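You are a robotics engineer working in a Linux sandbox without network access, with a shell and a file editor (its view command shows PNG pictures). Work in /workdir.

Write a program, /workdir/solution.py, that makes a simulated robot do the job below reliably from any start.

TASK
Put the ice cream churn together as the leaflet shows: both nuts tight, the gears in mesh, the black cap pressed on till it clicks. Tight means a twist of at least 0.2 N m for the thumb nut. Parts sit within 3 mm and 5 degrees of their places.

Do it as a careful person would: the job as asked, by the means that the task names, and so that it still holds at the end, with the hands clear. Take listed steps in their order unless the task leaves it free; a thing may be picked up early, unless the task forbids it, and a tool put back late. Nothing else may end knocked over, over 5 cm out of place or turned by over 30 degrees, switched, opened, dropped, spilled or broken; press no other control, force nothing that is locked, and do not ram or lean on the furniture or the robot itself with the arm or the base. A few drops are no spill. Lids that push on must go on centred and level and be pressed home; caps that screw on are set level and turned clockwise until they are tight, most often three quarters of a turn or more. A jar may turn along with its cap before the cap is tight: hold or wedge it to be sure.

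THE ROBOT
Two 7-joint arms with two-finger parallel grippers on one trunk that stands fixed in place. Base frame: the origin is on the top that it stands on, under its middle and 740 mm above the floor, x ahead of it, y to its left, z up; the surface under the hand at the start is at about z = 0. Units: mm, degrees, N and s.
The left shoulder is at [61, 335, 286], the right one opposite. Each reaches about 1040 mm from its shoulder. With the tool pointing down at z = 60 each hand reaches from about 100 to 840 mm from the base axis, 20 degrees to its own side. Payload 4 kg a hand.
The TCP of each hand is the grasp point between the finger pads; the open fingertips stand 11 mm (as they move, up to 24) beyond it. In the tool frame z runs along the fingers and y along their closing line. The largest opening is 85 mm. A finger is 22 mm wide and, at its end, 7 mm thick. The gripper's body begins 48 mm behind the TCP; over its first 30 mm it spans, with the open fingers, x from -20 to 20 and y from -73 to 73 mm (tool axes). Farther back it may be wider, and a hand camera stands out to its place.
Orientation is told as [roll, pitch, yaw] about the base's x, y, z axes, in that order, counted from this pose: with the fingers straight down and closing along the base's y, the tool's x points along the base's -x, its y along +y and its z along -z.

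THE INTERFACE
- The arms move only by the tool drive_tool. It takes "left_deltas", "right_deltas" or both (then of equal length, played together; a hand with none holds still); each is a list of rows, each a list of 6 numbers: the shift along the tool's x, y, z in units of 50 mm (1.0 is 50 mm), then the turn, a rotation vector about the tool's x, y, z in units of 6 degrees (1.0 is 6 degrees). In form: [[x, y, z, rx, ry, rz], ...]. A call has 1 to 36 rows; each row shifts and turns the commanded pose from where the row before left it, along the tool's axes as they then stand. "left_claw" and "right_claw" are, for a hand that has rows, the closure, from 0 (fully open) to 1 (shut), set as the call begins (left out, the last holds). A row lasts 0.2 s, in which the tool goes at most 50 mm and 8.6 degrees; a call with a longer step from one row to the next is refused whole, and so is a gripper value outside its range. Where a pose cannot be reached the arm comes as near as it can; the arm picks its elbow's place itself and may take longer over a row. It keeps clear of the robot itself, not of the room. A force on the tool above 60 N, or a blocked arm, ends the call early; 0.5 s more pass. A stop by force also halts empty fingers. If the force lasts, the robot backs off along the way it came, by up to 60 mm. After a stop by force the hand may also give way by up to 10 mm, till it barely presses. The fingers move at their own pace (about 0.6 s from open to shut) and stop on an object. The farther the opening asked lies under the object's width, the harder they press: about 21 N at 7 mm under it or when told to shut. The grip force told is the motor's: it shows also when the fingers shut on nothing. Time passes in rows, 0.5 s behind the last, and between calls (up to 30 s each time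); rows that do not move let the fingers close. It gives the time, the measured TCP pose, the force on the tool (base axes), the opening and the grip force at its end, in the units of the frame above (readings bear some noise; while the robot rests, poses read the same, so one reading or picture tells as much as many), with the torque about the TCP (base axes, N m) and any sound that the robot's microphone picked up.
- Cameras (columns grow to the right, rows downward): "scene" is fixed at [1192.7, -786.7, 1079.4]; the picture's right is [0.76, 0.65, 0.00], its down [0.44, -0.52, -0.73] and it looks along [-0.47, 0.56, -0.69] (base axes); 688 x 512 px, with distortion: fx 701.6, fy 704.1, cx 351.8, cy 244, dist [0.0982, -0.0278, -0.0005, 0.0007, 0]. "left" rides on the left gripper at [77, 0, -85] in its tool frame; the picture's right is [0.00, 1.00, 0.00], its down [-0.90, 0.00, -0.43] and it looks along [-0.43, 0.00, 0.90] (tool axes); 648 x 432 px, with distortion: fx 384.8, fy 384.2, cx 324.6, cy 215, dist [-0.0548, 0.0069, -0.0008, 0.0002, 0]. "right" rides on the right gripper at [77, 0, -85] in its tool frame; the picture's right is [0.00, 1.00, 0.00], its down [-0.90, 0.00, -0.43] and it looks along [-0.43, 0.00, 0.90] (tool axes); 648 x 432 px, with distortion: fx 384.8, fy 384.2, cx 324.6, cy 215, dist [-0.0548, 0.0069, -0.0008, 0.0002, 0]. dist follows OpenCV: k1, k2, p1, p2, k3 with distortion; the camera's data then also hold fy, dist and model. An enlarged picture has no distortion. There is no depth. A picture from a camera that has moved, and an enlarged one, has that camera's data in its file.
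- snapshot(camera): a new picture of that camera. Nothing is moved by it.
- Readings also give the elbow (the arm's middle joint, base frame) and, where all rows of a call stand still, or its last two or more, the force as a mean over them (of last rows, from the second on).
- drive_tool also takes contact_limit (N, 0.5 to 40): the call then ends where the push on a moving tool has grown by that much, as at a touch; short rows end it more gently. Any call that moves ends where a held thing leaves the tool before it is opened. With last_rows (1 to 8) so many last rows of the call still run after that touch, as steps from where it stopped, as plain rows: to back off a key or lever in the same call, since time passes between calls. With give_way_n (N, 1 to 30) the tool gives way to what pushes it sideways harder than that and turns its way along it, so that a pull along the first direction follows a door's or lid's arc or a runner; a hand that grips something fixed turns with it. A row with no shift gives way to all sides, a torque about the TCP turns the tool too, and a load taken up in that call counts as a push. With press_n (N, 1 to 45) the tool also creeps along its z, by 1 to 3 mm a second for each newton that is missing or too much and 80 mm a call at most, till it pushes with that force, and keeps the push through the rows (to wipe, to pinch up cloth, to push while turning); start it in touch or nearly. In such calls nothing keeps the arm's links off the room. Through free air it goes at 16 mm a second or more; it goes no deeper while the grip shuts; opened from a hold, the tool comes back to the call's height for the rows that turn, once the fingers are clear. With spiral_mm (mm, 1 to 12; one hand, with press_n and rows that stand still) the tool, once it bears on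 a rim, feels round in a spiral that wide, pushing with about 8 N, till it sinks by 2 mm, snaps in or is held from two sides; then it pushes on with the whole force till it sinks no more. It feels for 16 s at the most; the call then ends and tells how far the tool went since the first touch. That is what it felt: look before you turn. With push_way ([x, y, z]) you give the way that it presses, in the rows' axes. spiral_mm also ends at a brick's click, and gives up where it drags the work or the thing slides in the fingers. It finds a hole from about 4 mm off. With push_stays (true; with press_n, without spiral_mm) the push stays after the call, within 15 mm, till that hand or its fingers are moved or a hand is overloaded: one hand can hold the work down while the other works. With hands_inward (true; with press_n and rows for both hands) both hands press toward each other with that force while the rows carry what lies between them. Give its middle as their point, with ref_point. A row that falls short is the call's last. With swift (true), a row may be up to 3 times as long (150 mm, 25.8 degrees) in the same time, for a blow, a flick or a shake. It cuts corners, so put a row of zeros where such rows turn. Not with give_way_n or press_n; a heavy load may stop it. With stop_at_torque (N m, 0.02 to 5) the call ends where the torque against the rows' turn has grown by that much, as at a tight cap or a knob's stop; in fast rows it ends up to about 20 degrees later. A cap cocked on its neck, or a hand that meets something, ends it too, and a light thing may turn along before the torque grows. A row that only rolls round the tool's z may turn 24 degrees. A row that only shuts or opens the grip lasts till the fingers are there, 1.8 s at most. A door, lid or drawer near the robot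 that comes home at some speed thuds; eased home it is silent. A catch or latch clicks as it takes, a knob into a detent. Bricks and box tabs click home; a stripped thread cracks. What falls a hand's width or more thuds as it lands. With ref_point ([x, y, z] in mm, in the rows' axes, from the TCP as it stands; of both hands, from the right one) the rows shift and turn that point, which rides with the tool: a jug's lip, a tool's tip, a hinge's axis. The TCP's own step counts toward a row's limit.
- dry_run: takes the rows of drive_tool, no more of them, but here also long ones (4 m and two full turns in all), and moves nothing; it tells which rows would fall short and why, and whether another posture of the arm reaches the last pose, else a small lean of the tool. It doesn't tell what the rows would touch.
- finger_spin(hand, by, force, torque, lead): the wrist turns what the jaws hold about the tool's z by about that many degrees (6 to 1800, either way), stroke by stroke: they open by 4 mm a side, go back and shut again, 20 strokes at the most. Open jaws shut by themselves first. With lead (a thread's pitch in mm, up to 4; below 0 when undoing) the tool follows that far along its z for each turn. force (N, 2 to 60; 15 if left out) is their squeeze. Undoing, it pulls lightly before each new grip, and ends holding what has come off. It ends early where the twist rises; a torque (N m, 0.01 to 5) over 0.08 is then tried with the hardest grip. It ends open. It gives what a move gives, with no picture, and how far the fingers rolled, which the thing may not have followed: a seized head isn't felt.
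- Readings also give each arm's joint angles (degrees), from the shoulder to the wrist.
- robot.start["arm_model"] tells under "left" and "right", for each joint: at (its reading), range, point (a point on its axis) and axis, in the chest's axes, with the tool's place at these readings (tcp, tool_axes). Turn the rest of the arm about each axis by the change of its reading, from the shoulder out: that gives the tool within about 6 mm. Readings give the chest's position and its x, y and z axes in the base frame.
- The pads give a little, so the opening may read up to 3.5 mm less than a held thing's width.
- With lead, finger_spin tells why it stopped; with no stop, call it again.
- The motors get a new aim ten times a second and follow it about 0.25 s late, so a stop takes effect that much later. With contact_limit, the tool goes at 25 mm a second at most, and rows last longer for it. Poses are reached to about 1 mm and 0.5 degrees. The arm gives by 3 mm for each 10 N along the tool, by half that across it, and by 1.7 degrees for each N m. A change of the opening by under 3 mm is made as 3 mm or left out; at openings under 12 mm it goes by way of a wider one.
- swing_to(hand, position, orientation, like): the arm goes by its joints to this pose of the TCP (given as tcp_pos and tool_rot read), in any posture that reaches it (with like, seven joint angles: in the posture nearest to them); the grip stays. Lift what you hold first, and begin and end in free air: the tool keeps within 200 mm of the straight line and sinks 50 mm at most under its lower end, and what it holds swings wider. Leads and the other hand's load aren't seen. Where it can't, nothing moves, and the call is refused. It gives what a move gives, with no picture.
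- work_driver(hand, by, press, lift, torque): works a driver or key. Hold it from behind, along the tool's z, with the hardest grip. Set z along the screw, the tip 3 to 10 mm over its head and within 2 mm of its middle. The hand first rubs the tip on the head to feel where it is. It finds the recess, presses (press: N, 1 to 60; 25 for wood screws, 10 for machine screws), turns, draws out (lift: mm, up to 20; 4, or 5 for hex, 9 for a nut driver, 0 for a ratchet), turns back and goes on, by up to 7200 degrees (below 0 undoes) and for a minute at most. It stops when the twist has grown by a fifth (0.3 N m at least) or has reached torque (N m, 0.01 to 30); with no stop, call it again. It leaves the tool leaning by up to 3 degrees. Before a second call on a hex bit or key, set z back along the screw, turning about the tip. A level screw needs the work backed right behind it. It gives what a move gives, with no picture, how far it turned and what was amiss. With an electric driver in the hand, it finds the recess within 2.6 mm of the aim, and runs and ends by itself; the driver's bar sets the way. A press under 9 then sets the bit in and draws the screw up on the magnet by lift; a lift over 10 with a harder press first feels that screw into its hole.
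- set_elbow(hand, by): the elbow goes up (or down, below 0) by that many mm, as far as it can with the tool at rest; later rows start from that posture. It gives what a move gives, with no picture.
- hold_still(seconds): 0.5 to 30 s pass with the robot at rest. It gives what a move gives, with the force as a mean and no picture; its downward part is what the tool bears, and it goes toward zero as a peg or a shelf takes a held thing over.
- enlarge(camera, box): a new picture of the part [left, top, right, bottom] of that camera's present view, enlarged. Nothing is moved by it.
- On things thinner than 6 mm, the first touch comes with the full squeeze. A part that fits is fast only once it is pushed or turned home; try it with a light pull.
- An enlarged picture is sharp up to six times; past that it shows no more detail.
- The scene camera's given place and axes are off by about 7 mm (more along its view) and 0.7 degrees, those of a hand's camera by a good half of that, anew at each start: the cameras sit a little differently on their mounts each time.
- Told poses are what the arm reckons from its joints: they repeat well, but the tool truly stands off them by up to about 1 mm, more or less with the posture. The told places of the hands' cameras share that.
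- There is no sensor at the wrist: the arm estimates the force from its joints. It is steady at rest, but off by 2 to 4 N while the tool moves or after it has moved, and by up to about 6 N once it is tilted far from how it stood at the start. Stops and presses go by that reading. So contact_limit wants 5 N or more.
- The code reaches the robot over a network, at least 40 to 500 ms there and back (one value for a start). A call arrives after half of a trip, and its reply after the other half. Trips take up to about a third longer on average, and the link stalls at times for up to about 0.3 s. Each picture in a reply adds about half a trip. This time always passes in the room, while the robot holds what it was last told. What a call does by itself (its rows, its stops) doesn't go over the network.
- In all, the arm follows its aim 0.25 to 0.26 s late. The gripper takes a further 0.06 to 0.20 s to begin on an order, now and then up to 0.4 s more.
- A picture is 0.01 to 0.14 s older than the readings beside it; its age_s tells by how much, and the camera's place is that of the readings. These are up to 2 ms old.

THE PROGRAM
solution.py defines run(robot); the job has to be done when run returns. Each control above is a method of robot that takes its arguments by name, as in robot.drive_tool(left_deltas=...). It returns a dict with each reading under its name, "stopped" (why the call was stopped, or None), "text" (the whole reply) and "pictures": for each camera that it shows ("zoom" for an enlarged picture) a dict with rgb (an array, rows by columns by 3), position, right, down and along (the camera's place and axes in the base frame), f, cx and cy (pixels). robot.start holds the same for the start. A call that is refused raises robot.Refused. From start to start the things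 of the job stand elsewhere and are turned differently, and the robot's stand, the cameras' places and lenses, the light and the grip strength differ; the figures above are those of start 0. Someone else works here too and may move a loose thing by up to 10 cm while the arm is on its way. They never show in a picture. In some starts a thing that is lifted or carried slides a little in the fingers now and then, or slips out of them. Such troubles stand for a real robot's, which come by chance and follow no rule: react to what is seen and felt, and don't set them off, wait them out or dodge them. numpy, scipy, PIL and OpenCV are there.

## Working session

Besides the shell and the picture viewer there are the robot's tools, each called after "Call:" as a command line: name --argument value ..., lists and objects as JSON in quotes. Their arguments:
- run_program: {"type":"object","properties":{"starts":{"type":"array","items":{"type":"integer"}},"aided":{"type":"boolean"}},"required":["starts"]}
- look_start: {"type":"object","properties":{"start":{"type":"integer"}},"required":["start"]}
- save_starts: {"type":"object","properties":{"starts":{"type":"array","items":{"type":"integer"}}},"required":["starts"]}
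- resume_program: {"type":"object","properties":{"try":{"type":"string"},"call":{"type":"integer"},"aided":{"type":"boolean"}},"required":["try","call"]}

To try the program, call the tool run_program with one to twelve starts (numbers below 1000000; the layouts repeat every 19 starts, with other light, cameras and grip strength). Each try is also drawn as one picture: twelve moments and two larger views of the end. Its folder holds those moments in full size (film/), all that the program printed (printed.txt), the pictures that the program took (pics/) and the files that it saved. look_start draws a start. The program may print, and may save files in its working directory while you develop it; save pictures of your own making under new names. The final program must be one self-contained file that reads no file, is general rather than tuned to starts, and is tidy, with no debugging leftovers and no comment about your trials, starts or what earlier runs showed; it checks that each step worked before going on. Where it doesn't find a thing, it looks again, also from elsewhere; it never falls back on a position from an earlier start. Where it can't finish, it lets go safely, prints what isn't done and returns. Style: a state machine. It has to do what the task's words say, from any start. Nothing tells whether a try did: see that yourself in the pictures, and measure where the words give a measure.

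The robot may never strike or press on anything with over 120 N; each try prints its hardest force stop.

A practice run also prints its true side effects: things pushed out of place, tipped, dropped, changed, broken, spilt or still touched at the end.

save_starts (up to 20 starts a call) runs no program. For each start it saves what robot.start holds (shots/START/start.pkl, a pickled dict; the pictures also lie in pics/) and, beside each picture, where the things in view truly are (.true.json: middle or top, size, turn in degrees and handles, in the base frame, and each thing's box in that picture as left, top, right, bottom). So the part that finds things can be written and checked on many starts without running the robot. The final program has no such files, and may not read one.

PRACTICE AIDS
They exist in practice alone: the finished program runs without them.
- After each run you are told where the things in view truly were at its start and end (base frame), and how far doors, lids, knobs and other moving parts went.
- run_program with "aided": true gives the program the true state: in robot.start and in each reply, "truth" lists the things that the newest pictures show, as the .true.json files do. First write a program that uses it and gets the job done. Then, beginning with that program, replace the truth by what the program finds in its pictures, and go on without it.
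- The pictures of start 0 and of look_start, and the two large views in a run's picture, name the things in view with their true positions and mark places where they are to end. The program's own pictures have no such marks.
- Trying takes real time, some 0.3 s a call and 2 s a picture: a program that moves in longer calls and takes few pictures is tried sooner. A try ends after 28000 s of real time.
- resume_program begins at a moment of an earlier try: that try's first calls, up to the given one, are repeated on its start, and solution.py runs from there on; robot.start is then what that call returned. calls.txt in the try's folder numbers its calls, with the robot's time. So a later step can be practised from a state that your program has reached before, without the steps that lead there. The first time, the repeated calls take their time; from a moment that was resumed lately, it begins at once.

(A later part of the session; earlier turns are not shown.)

View /tmp/b.png

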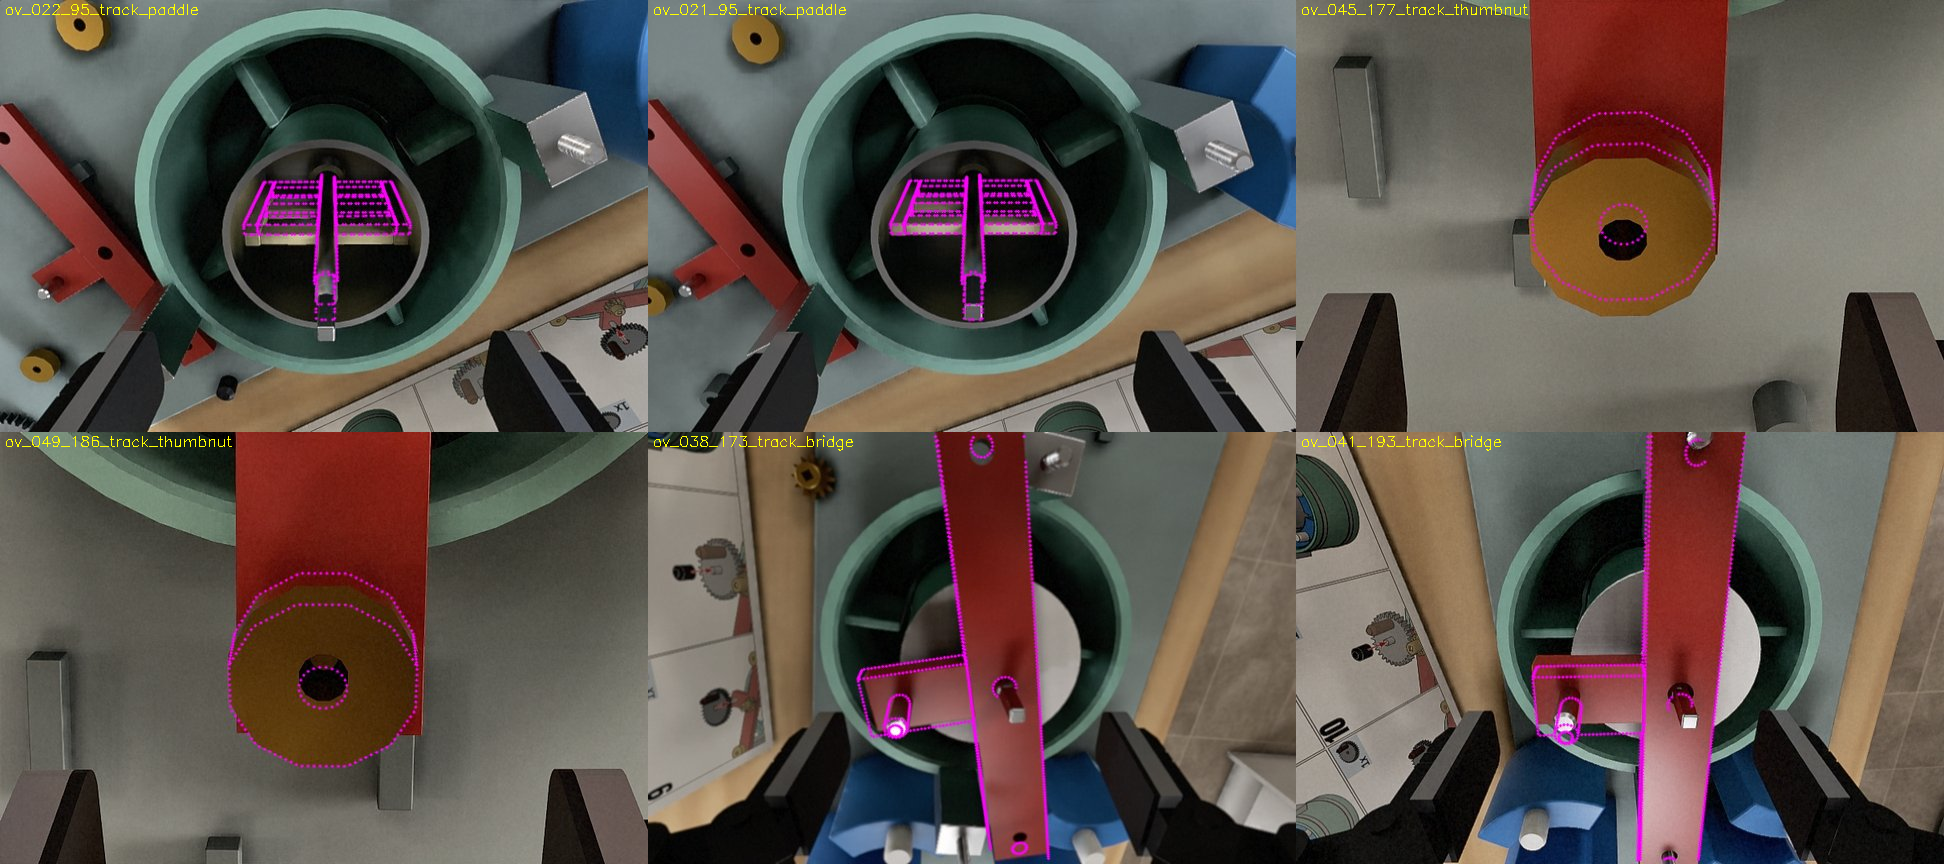

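View /tmp/a.png

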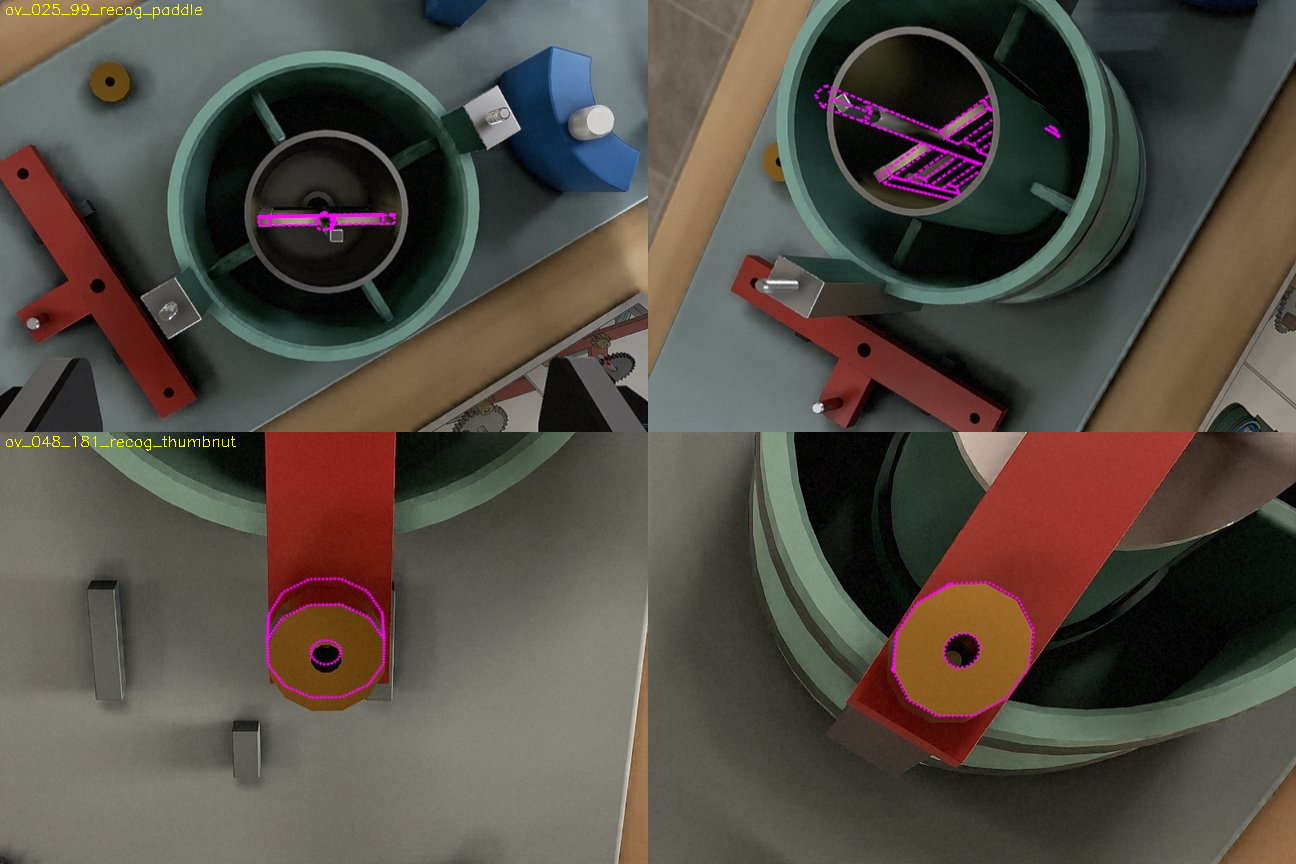

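```bash
cd /workdir/dev; wc -l src/*; cat build.sh; cat src/a_geometry.py src/b_parts.py
```

```text
   237 src/a_geometry.py
   288 src/b_parts.py
   267 src/c_vision.py
   158 src/d_finder.py
   178 src/e_hand.py
   306 src/f_room.py
   570 src/g_job.py
  2004 total
#!/bin/sh
# usage: build.sh extra-files...   (none: the final program)
cd /workdir/dev; cat src/*.py "$@" > ../solution.py
"""Assembles the ice cream churn as its leaflet shows. Units: mm, degrees, N."""
import collections
import functools
import itertools
import math

import cv2
import numpy as np
from scipy.spatial import cKDTree
from scipy.spatial.transform import Rotation

# ---------------------------------------------------------------- geometry

X, Y, Z = np.eye(3)


def unit(v):
    v = np.asarray(v, float)
    return v / max(np.linalg.norm(v), 1e-12)


def turn(axis, degrees):
    return cv2.Rodrigues(unit(axis) * np.radians(degrees))[0]


def turn_vector(rotation):
    """The rotation vector of a rotation matrix, in degrees."""
    return Rotation.from_matrix(rotation).as_rotvec(degrees=True)


def angle_between(a, b):
    return float(np.degrees(np.arccos(np.clip(unit(a) @ unit(b), -1, 1))))


def turn_onto(a, b):
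    """The smallest rotation that takes direction a to direction b."""
    axis = np.cross(a, b)
    if np.linalg.norm(axis) < 1e-9:
        axis = np.cross(a, X if abs(unit(a)[0]) < 0.9 else Y)
    return turn(axis, angle_between(a, b))


def pose(position=(0, 0, 0), rotation=np.eye(3)):
    result = np.eye(4)
    result[:3, :3] = rotation
    result[:3, 3] = position
    return result


def upright(position, yaw=0.0):
    return pose(position, turn(Z, yaw))


def inverse(frame):
    return pose(-frame[:3, :3].T @ frame[:3, 3], frame[:3, :3].T)


def transform(frame, points):
    return np.asarray(points, float) @ frame[:3, :3].T + frame[:3, 3]


def shifted(frame, offset):
    """The frame moved by an offset given in base axes."""
    return pose(frame[:3, 3] + offset, frame[:3, :3])


def spun(frame, degrees):
    """The frame turned about its own z axis."""
    return frame @ upright((0, 0, 0), degrees)


def yaw_of(frame):
    return float(np.degrees(np.arctan2(frame[1, 0], frame[0, 0])))


def tilt_of(frame):
    return angle_between(frame[:3, 2], Z)


def wrap(degrees, period=360.0):
    return (degrees + period / 2) % period - period / 2


def heading(degrees):
    return np.array([np.cos(np.radians(degrees)), np.sin(np.radians(degrees)), 0.0])


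def gap(a, b):
    return float(np.linalg.norm(a[:3, 3] - b[:3, 3]))


def level_gap(a, b):
    return float(np.linalg.norm(a[:2, 3] - b[:2, 3]))


def twist_between(a, b):
    return float(np.linalg.norm(turn_vector(a[:3, :3].T @ b[:3, :3])))


def blend(a, b, share):
    """The pose that lies this share of the straight way from a to b."""
    vector = turn_vector(a[:3, :3].T @ b[:3, :3]) * share
    return pose(a[:3, 3] + (b[:3, 3] - a[:3, 3]) * share, a[:3, :3] @ turn(vector, np.linalg.norm(vector)))


def circle(radius, count, phase=0.0, centre=(0, 0)):
    angles = np.radians(phase) + np.arange(count) * 2 * np.pi / count
    return np.column_stack([np.cos(angles), np.sin(angles)]) * radius + centre


def thinned(points, pitch):
    return points[np.unique(np.floor(points / pitch), axis=0, return_index=True)[1]]


def grid(*spans):
    """Offsets on a grid; each span is (half width, pitch)."""
    return np.array(list(itertools.product(*(np.arange(-int(half / pitch), int(half / pitch) + 1) * pitch
                                             for half, pitch in spans))), float)


class Shape:
    """A rigid thing as a mesh. It gives the edges that a camera sees and a cloud of surface points."""

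    def __init__(self, spacing):
        self.spacing = spacing
        self.vertices, self.faces, self.lines = [], [], []

    def solid(self, vertices, faces, crease=25.0, drawn=True):
        """Adds faces that run anticlockwise seen from outside. Edges bent more than crease show as lines."""
        vertices = np.asarray(vertices, float)
        first = len(self.vertices)
        self.vertices += list(vertices)
        open_sides = {}
        for face in faces:
            corners = vertices[face]
            normal = unit(np.cross(corners - corners[0], np.roll(corners, -1, 0) - corners[0]).sum(0))
            self.faces += [(first + face[0], first + a, first + b) for a, b in zip(face[1:], face[2:])]
            for a, b in zip(face, face[1:] + face[:1]):
                other = open_sides.pop((b, a), None)
                if other is None:
                    open_sides[a, b] = normal
                elif drawn and other @ normal < 0.99999:
                    self.lines.append((first + a, first + b, normal, other, angle_between(normal, other) > crease))
        return self

    def lathe(self, profile, count=48, centre=(0, 0), **options):
        """A body of revolution; the (radius, z) profile runs outward along the bottom, then up."""
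        vertices, rings = [], []
        for radius, z in profile:
            points = circle(radius, count if radius else 1, 0, centre)
            rings.append([len(vertices) + i % len(points) for i in range(count)])
            vertices += [(x, y, z) for x, y in points]
        faces = [list(dict.fromkeys([low[i - 1], low[i], high[i], high[i - 1]]))
                 for low, high in zip(rings, rings[1:]) for i in range(count)]
        return self.solid(vertices, faces, **options)

    def prism(self, outline, bottom, top, strip=False, frame=np.eye(4), **options):
        """An upright prism. Its ends are fans round the middle, or strips for a bent outline."""
        count = len(outline)
        middle = np.mean(outline, 0)
        vertices = [(x, y, z) for z in (bottom, top) for x, y in [*outline, middle]]
        up = count + 1
        faces = [[i, (i + 1) % count, up + (i + 1) % count, up + i] for i in range(count)]
        if strip:
            ends = [[i, i + 1, count - 2 - i, count - 1 - i] for i in range(count // 2 - 1)]
        else:
            ends = [[i, (i + 1) % count, count] for i in range(count)]
        faces += [end[::-1] for end in ends] + [[up + i for i in end] for end in ends]
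        return self.solid(transform(frame, vertices), faces, **options)

    def box(self, low, high, **options):
        outline = [(low[0], low[1]), (high[0], low[1]), (high[0], high[1]), (low[0], high[1])]
        return self.prism(outline, low[2], high[2], **options)

    def mark(self, points, normal, closed=True):
        """A line on a face, such as the rim of a hole."""
        first, count = len(self.vertices), len(points)
        self.vertices += list(np.asarray(points, float))
        normal = unit(normal)
        self.lines += [(first + i, first + (i + 1) % count, normal, normal, True) for i in range(count - 1 + closed)]
        return self

    def hole(self, outline, z, facing=1):
        return self.mark([(x, y, z) for x, y in outline], Z * facing)

    def done(self):
        self.vertices = np.array(self.vertices)
        self.triangles = self.vertices[np.array(self.faces)]
        following = np.roll(self.triangles, -1, 1)
        self.moments, self.spans = np.cross(self.triangles, following), self.triangles - following
        self.areas = np.linalg.norm(self.moments.sum(1), axis=1) / 2
        self.normals = self.moments.sum(1) / (2 * self.areas[:, None] + 1e-12)
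        self.levels = (self.normals * self.triangles[:, 0]).sum(1)
        ends = np.array([line[:2] for line in self.lines])
        lengths = np.linalg.norm(self.vertices[ends[:, 1]] - self.vertices[ends[:, 0]], axis=1)
        counts = np.maximum(1, np.round(lengths / self.spacing)).astype(int)
        index = np.repeat(np.arange(len(ends)), counts)
        self.ends = ends[index]
        self.shares = np.concatenate([(np.arange(n) + 0.5) / n for n in counts])[:, None]
        start, end = self.vertices[self.ends[:, 0]], self.vertices[self.ends[:, 1]]
        self.points = start + (end - start) * self.shares
        self.steps = (end - start) / counts[index, None]
        self.sides = np.array([line[2:4] for line in self.lines])[index].transpose(1, 0, 2).copy()
        self.side_levels = (self.sides * self.points).sum(2)
        self.creased = np.array([line[4] for line in self.lines])[index]
        self.middle = (self.vertices.min(0) + self.vertices.max(0)) / 2
        self.radius = float(np.linalg.norm(self.vertices - self.middle, axis=1).max())
        self.cloud = np.vstack([self.points[self.creased], self._surface_points(2 * self.spacing)])
        self.sparse = thinned(self.cloud, max(self.radius / 8, 3.0))
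        return self

    def _surface_points(self, pitch):
        random = np.random.default_rng(0)
        index = random.choice(len(self.areas), int(4 * self.areas.sum() / pitch ** 2), p=self.areas / self.areas.sum())
        weights = random.dirichlet(np.ones(3), len(index))
        return thinned(np.vstack([self.vertices, np.einsum("nk,nkj->nj", weights, self.triangles[index])]), pitch)

    def contour(self, eye):
        """Indices of the edge points that face an eye given in the shape's own frame."""
        one, other = self.sides @ eye > self.side_levels
        return np.flatnonzero(np.where(self.creased, one | other, one != other))

    def hides(self, eye, rays, lengths, aim, cone):
        """Which rays from an eye meet the shape within their lengths. They all lie within cone (radians)
        of the aim; everything is given in the shape's own frame."""
        depths = self.levels - self.normals @ eye
        faces = np.flatnonzero(depths < 0)
        skew = np.array([(0, eye[2], -eye[1]), (-eye[2], 0, eye[0]), (eye[1], -eye[0], 0)])
        walls = self.moments[faces] + (self.spans[faces].reshape(-1, 3) @ skew).reshape(-1, 3, 3)
        beside = walls @ aim > cone * np.sqrt(np.einsum("ijk,ijk->ij", walls, walls))
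        near = ~(beside[:, 0] | beside[:, 1] | beside[:, 2])
        faces, walls, rays = faces[near], walls[near].astype(np.float32), rays.T.astype(np.float32)
        reached = self.normals[faces].astype(np.float32) @ (rays * lengths.astype(np.float32))
        covered = reached < (depths[faces, None] - 0.03).astype(np.float32)
        for side in range(3):
            covered &= walls[:, side] @ rays <= 0
        return covered.any(0)


# ---------------------------------------------------------------- the gripper and the kit

DOWN = np.diag([-1.0, 1.0, -1.0])
CAMERA_MOUNT = pose((77, 0, -84.7), turn(Y, -25.5) @ turn(Z, 90))
FULL_OPENING = 85.2
BOARD_TOP = 11.0
BOARD_MIDDLE, BOARD_HALF = np.array([0.0, -30.0]), np.array([400.0, 150.0])
STUD_X, PIN_Y = 88.0, 42.3
PADDLE_HOLDER, PADDLE_LENGTH = (265, 55), 164.6
LEAFLET_FACE = pose((0, -96, 2), turn(X, -30))


def fingertip(opening):
    """How far the fingertips stand beyond the TCP; the linkage moves them out as it shuts."""
    return np.sqrt(57.5 ** 2 - (opening / 2 - 5.7) ** 2) - 33.0


@functools.lru_cache(maxsize=256)
def gripper_boxes(opening):
    """The half of the hand on the tool's +y side as boxes: their frames and half sizes, the finger first."""
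    half, tip = opening / 2, fingertip(opening)
    knuckle, heel = np.array([half + 7.5, tip - 44.5]), np.array([half + 25.5, tip - 51.0])
    boxes = []
    for low, high in (((-11, half, tip - 37.4), (11, half + 6.7, tip)),
                      ((-8, half + 6, tip - 42), (8, half + 11.8, tip - 7.5))):
        boxes.append((pose(np.add(low, high) / 2), np.subtract(high, low) / 2))
    for start, end, half_width in ((knuckle, heel, 13.5), (knuckle, (13.2, -77.5), 19.0),
                                   (heel, (np.interp(opening, (0, 45, 85), (55.5, 61.5, 62)),
                                           np.interp(opening, (0, 45, 85), (-63.8, -75, -87.6))), 14.0)):
        along = np.subtract(end, start)
        boxes.append((pose((0, *(start + along / 2)), turn(X, np.degrees(np.arctan2(along[1], along[0])))),
                      np.array([half_width, np.linalg.norm(along) / 2 + 5.5, 6.5])))
    for low, high in (((-15, 0, -100), (15, 40, -49)), ((-54, 0, -125), (94, 17, -83)),
                      ((-38, 0, -150), (38, 38, -100)), ((-48, 0, -360), (48, 48, -150))):
        boxes.append((pose(np.add(low, high) / 2), np.subtract(high, low) / 2))
    return np.array([box[0] for box in boxes]), np.array([box[1] for box in boxes])


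@functools.lru_cache(maxsize=256)
def gripper_corners(opening):
    signs = np.array(list(itertools.product((-1, 1), repeat=3)))
    corners = np.vstack([transform(frame, signs * half) for frame, half in zip(*gripper_boxes(opening))])
    return np.vstack([corners, corners * (1, -1, 1)])


def gripper_gap(points, opening, most=30.0):
    """The least distance from the hand to points given in the tool frame; below 0 inside it."""
    points = np.column_stack([points[:, 0], np.abs(points[:, 1]), points[:, 2]])
    points = points[(np.abs(points[:, 0] - 20) < 74 + most) & (points[:, 1] < 75 + most) & (points[:, 2] < 25 + most)]
    least = most
    for frame, half in zip(*gripper_boxes(round(opening))):
        outside = np.abs((points - frame[:3, 3]) @ frame[:3, :3]) - half
        outside = outside[np.maximum(np.maximum(outside[:, 0], outside[:, 1]), outside[:, 2]) < least]
        if len(outside):
            distances = np.linalg.norm(np.maximum(outside, 0), axis=1) + np.minimum(outside.max(1), 0)
            least = min(least, float(distances.min()))
    return least


@functools.lru_cache(maxsize=64)
def finger_shape(opening):
    """Both fingers, roughly: what they hide from the hand's camera."""
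    shape = Shape(6.0)
    frames, halves = gripper_boxes(opening)
    for side, (frame, half) in itertools.product((0, 180), zip(frames[:5], halves[:5] + 0.4)):
        shape.box(-half, half, frame=upright((0, 0, 0), side) @ frame)
    return shape.done()


def pad_shape(opening):
    """Both finger pads, exactly: the mark by which a hand's camera is calibrated."""
    shape, tip = Shape(1.0), fingertip(opening)
    corner = circle(4.8, 24, 0, (6.12, tip - 4.8))[:7]
    outline = [(-10.92, tip - 37.33), (10.92, tip - 37.33), *corner, *corner[::-1] * (-1, 1)]
    for side in (1, -1):
        shape.prism(outline, opening / 2, opening / 2 + 6.64, frame=pose((0, 0, 0), turn(Z, 90 + 90 * side) @ turn(X, 90)))
        seam = side * (opening / 2 + 1.57)
        shape.mark([(10.92, seam, tip - 37.33), (10.92, seam, tip - 4.8)], X, closed=False)
    return shape.done()


def toothed(count, flank):
    """A gear's outline with a tooth on its x axis; flank lists (radius, half thickness) from root to tip."""
    tooth = np.array([(r, -half) for r, half in flank] + flank[::-1])
    return np.vstack([tooth @ turn(Z, 360 * k / count)[:2, :2].T for k in range(count)])


def pail_shape():
    shape = Shape(2.5).lathe([(0, 0), (85, 0), (85, 105), (78.8, 105), (76.7, 103), (76.7, 10), (46.9, 10),
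                              (46.9, 25.8), (44.6, 25.8), (42.6, 24.1), (42.6, 10), (0, 10)], crease=15)
    for yaw in (0, 90, 180, 270):
        shape.box((46.2, -2.9, 10), (76.7, 2.9, 84.5), frame=upright((0, 0, 0), yaw))
    for side in (1, -1):
        shape.box((78.9, -11.8, 60), (98, 11.8, 149.8), frame=upright((0, 0, 0), 90 - 90 * side))
        shape.lathe([(0, 149.8), (3, 149.8), (3, 166.8), (2, 168), (0, 168)], 16, (side * STUD_X, 0))
    return shape.done()


def board_shape():
    """The board under the pail, with the bridge's rests and the paddle's holder, in the pail's frame."""
    shape = Shape(4.0).box((*(BOARD_MIDDLE - BOARD_HALF), -BOARD_TOP), (*(BOARD_MIDDLE + BOARD_HALF), 0))
    for y in (-75, 15):
        shape.box((133, y - 5, 0), (177, y + 5, 10), drawn=False)
    shape.lathe([(0, 0), (9, 0), (9, 22), (0, 22)], 16, PADDLE_HOLDER).done()
    rim = np.any(np.abs(shape.cloud[:, :2] - BOARD_MIDDLE) > BOARD_HALF - 0.1, axis=1)
    shape.cloud = shape.cloud[(shape.cloud[:, 2] > 1) | rim]
    return shape


def leaflet_shape():
    shape = Shape(6.0).box((-210, 0, 0), (210, 2, 304), frame=LEAFLET_FACE)
    for x in (-130, 130):
        shape.prism([(-90, 2), (90, 2), (30, 208)], x - 1, x + 1, frame=pose((0, 0, 0), turn(Z, 90) @ turn(X, 90)), drawn=False)
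    return shape.box((-210, -94, 0), (210, 96, 2)).done()


def canister_shape():
    return Shape(2.0).lathe([(0, 0), (42, 0), (42, 115), (38.8, 115), (38.8, 5), (11.2, 5), (11.2, 16.5),
                             (7.4, 16.5), (4.3, 13), (4.3, 5), (0, 5)]).done()


def block_shape():
    """A freezer block; its origin lies under the knob and its x axis points away from the canister."""
    outer = [74.8 * heading(angle)[:2] for angle in np.linspace(-41.3, 41.3, 13)]
    inner = [49.1 * heading(angle)[:2] for angle in np.linspace(39.1, -39.1, 13)]
    shape = Shape(2.0).prism(np.array(outer + inner) - (62, 0), 0, 83, strip=True)
    return shape.lathe([(0, 83), (8.8, 83), (8.8, 103), (7.2, 105), (0, 105)], 24).done()


def paddle_shape():
    shape = Shape(1.2).lathe([(0, 0), (2.5, 0), (4, 2), (4, 144.8), (0, 144.8)], 16)
    shape.prism(circle(2.8 * 2 ** 0.5, 4, 45), 144.8, PADDLE_LENGTH)
    for yaw in (0, 180):
        shape.box((30.5, -2.3, 25), (36.5, 2.3, 95), frame=upright((0, 0, 0), yaw))
        for z in (25, 54.5, 84):
            shape.box((4, -2.3, z), (30.5, 2.3, z + 11), frame=upright((0, 0, 0), yaw))
    return shape.done()


def lid_shape():
    shape = Shape(1.5).lathe([(0, 0), (36, 0), (38, 7), (44, 7), (44, 11), (13, 11), (13, 27), (0, 27)])
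    return shape.hole(circle(4.65, 24), 27).done()


def bridge_shape():
    shape = Shape(1.5).box((-102, -14, 0), (102, 14, 10)).box((-13, 14, 0), (13, 56, 10))
    for x, radius in ((-STUD_X, 3.55), (0, 4.8), (STUD_X, 3.55)):
        shape.hole(circle(radius, 20, 0, (x, 0)), 10).hole(circle(radius, 20, 0, (x, 0)), 0, -1)
    return shape.lathe([(0, 10), (4, 10), (4, 28.2), (2.3, 30), (0, 30)], 20, (0, PIN_Y)).done()


def nut_shape():
    shape = Shape(0.8).prism(circle(13, 12), 5, 15, crease=40).hole(circle(3.3, 12), 15)
    return shape.lathe([(0, 0), (7, 0), (7, 5), (0, 5)], 24).hole(circle(4.4, 24), 0, -1).done()


def gear_shape():
    shape = Shape(0.8).prism(toothed(12, [(9.2, 1.53), (12, 1.23), (14, 0.53)]), 0, 9)
    shape.lathe([(0, 9), (8, 9), (8, 20.5), (7.5, 21), (0, 21)], 24, crease=50)
    return shape.hole(circle(3 * 2 ** 0.5, 4, 45), 21).hole(circle(3 * 2 ** 0.5, 4, 45), 0, -1).done()


def crank_shape():
    shape = Shape(1.5).prism(toothed(30, [(27.3, 1.56), (30, 1.29), (32, 0.55)]), 0, 9)
    shape.hole(circle(4.2, 24), 9).hole(circle(4.2, 24), 0, -1)
    return shape.lathe([(0, 9), (6, 9), (6, 36.8), (4, 40), (0, 40)], 20, (20, 0)).done()


def cap_shape():
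    shape = Shape(0.6).lathe([(0, 0), (7.5, 0), (7.5, 14), (4, 17), (0, 17)], 32)
    return shape.hole(circle(4.2, 24), 0, -1).done()


class Pinch:
    """A stretch of a part, from z = low to high, that is this wide along each of the closing yaws."""

    def __init__(self, width, low, high, yaws, centre=(0, 0), radius=0.0, cost=0.0):
        self.width, self.low, self.high, self.cost = width, low, high, cost
        self.frames = np.array([upright((*centre, 0), yaw - 90) @ upright((0, radius, (low + high) / 2), flip)
                                for yaw in yaws for flip in ((0, 180) if radius else (0,))])

    def grips(self):
        """The tool's poses in the part's frame, and for each: width, slant from the part's axis,
        how far the pads sit to the side, and a cost that grows as the pads cover less of the stretch."""
        length = self.high - self.low
        stretch, tools, notes = np.linspace(-length, length, 25) / 2, [], []
        for slant in range(-165, 181, 15):
            rotation = turn(Y, slant) @ DOWN
            for reach, side in itertools.product((-2, 0, 2, 4, 6, 9, 12), (-8, -5, -2.5, 0, 2.5, 5, 8)):
                depth, across = reach - stretch * rotation[2, 2], np.abs(stretch * rotation[2, 0] - side)
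                cover = np.count_nonzero((depth > 0.4) & (across < 10.6) & (across - depth < 8.3)) / 25 * length
                if cover >= 3.5:
                    cost = 4 * max(1 - cover / min(length, 16), 0) + 0.12 * abs(side) + 0.15 * max(4 - reach, 0)
                    tools.append(pose(rotation @ (side, 0, reach - fingertip(self.width)), rotation))
                    notes.append((self.width, abs(slant), abs(side), self.cost + cost))
        return (self.frames[:, None] @ np.array(tools)).reshape(-1, 4, 4), np.tile(notes, (len(self.frames), 1))


def lies(tilts, spins=(0,), step=20):
    """Rotations that tip a part's axis by each tilt toward every side, for each spin about that axis."""
    rotations = []
    for tilt in tilts:
        sides = max(round(360 * np.sin(np.radians(tilt)) / step), 1)
        rotations += [turn(heading(side), tilt) @ turn(Z, spin) for side in np.arange(sides) * 360 / sides for spin in spins]
    return rotations


def spins_of(angles):
    return [upright((0, 0, 0), angle) for angle in angles]


def fallen(spins):
    """Rotations that lay a part on its side, with each spin about its axis, pointing every way."""
    return [turn(Z, yaw) @ turn(X, 90) @ turn(Z, spin) for yaw in range(0, 360, 15) for spin in spins]


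class Kind:
    """What a part is, how it may lie and be held, and where it goes. Heights count from the pail's foot."""

    def __init__(self, name, shape, tint, spot, usual, unusual=(), period=360, pinches=(), seat=0, entry=0,
                 slant=30, rests=(0,), push=8.0, wiggle=0.0, slack=2.0, twins=()):
        self.name, self.shape, self.tint, self.pinches = name, shape, tint, pinches
        self.spot = spot  # the height and the radius of the patch that has its colour
        self.usual, self.unusual = usual, unusual  # the ways in which it may lie
        self.period = period  # the turn about its axis after which it looks the same; 0 if round
        self.seat, self.entry = seat, entry  # its foot when home, and when it first meets what takes it
        self.slant = slant  # how far the tool may lean from its axis while it is put in
        self.rests = rests  # tilts at which it may be set down to be taken anew
        self.push, self.wiggle = push, wiggle  # the force that seats it, and a turn to try where it catches
        self.slack = slack  # how far over its seat it may rest before it is pressed or screwed home
        self.hover = entry - seat + 15  # how far over its seat it is carried
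        self.twins = twins  # poses, in its own frame, in which it looks nearly the same

    def grips(self):
        tools, notes = zip(*(pinch.grips() for pinch in self.pinches))
        return np.concatenate(tools), *np.concatenate(notes).T

    def can_pinch(self, grip, width):
        """Whether the fingers of this grip meet nothing else of the part."""
        points = transform(inverse(grip), self.shape.cloud)
        return all(gripper_gap(points + (0, 0, back), min(width + extra, 85), 2) > 0.4
                   for extra, back in ((3, 0), (9, 0), (9, 15)))


ROUND = range(0, 360, 15)
ANY_TILT = range(0, 181, 20)
CANISTER = Kind("canister", canister_shape(), "dark", (105, 24), lies((0, 12), step=10), fallen((0,)), 0,
                [Pinch(5, 91, 115, range(0, 360, 20), radius=39.6)], seat=10, entry=105)
BLOCK = Kind("freezer block", block_shape(), "blue", (55, 22), lies((0,), ROUND), fallen((0, 90, 180, 270)), 360,
             [Pinch(17.6, 84, 103, ROUND)], seat=10, entry=125, slant=45, wiggle=1.5)
PADDLE = Kind("paddle", paddle_shape(), "cream", (65, 20), lies((0,), range(0, 180, 15)), fallen((0,)), 180,
              [Pinch(5.6, 145, 165, (0, 180)), Pinch(5.6, 145, 165, (90, 270), cost=2.5),
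               Pinch(8, 122, 144, range(0, 360, 30), cost=3.0)], seat=15, entry=125, slant=60)
LID = Kind("lid", lid_shape(), "white", (10, 35), lies((0, 12), step=10), lies((150, 180)), 0,
           [Pinch(26, 11, 27, ROUND)], seat=118, entry=180, push=15.0, slack=4.0)
BRIDGE = Kind("bridge", bridge_shape(), "red", (15, 28), lies((0,), range(0, 360, 6)), fallen((90, 180, 270)), 360,
              [Pinch(70, 0, 10, (90, 270), (0, 21)), *(Pinch(28, 0, 10, (90, 270), (x, 0), cost=1.5) for x in (-30, 30))],
              seat=150, entry=180, wiggle=0.8)
NUT = Kind("thumb nut", nut_shape(), "brass", (9, 11), lies(ANY_TILT), (), 30,
           [Pinch(25.1, 5, 15, range(15, 360, 30))], seat=160, entry=168, slant=0, rests=(0, 90, 100), slack=7.0,
           twins=spins_of((10, 20)))
GEAR = Kind("small gear", gear_shape(), "brass", (9, 11), lies(ANY_TILT, (0, 15)), (), 90,
            [Pinch(16, 9, 21, ROUND), Pinch(27.3, 0, 9, range(15, 360, 30), cost=1.0)],
            seat=160, entry=180, slant=15, rests=(0, 15, 30, 115), wiggle=6.0, twins=spins_of((30, 60)))
CRANK = Kind("crank gear", crank_shape(), "grey", (6, 26), lies((0, 16), range(0, 360, 20)),
             lies((140,), range(0, 360, 30)), 360,
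             [Pinch(63.8, 0, 9, range(6, 360, 12)), Pinch(12, 17, 37, ROUND, (20, 0), cost=1.5)],
             seat=160, entry=180, slant=15, wiggle=2.0, twins=spins_of(range(12, 360, 12)))
CAP = Kind("black cap", cap_shape(), "black", (8, 7), lies((0, 20, 45, 70, 90, 110, 135, 160, 180)), (), 0,
           [Pinch(15, 0, 14, ROUND)], seat=169, entry=180, slant=0, rests=(0, 90), push=25.0, slack=9.5,
           twins=[pose((0, 0, z), turn(X, 180)) for z in (14, 17)])
LEAFLET_ORDER = [CANISTER, BLOCK, BLOCK, BLOCK, BLOCK, PADDLE, LID, BRIDGE, NUT, NUT, GEAR, CRANK, CAP]
PAIL = Kind("pail", pail_shape(), "green", (65, 70), lies((0,), range(0, 180, 10)), (), 180)
BOARD = Kind("board", board_shape(), None, None, ())
LEAFLET = Kind("leaflet", leaflet_shape(), "paper", None, ())


class Thing:
    """One thing in the room; its frame is None while its place is unknown."""

    def __init__(self, kind, frame=None):
        self.kind, self.shape, self.frame = kind, kind.shape, frame
        self.home = False

    def middle(self):
        return transform(self.frame, self.shape.middle)
```

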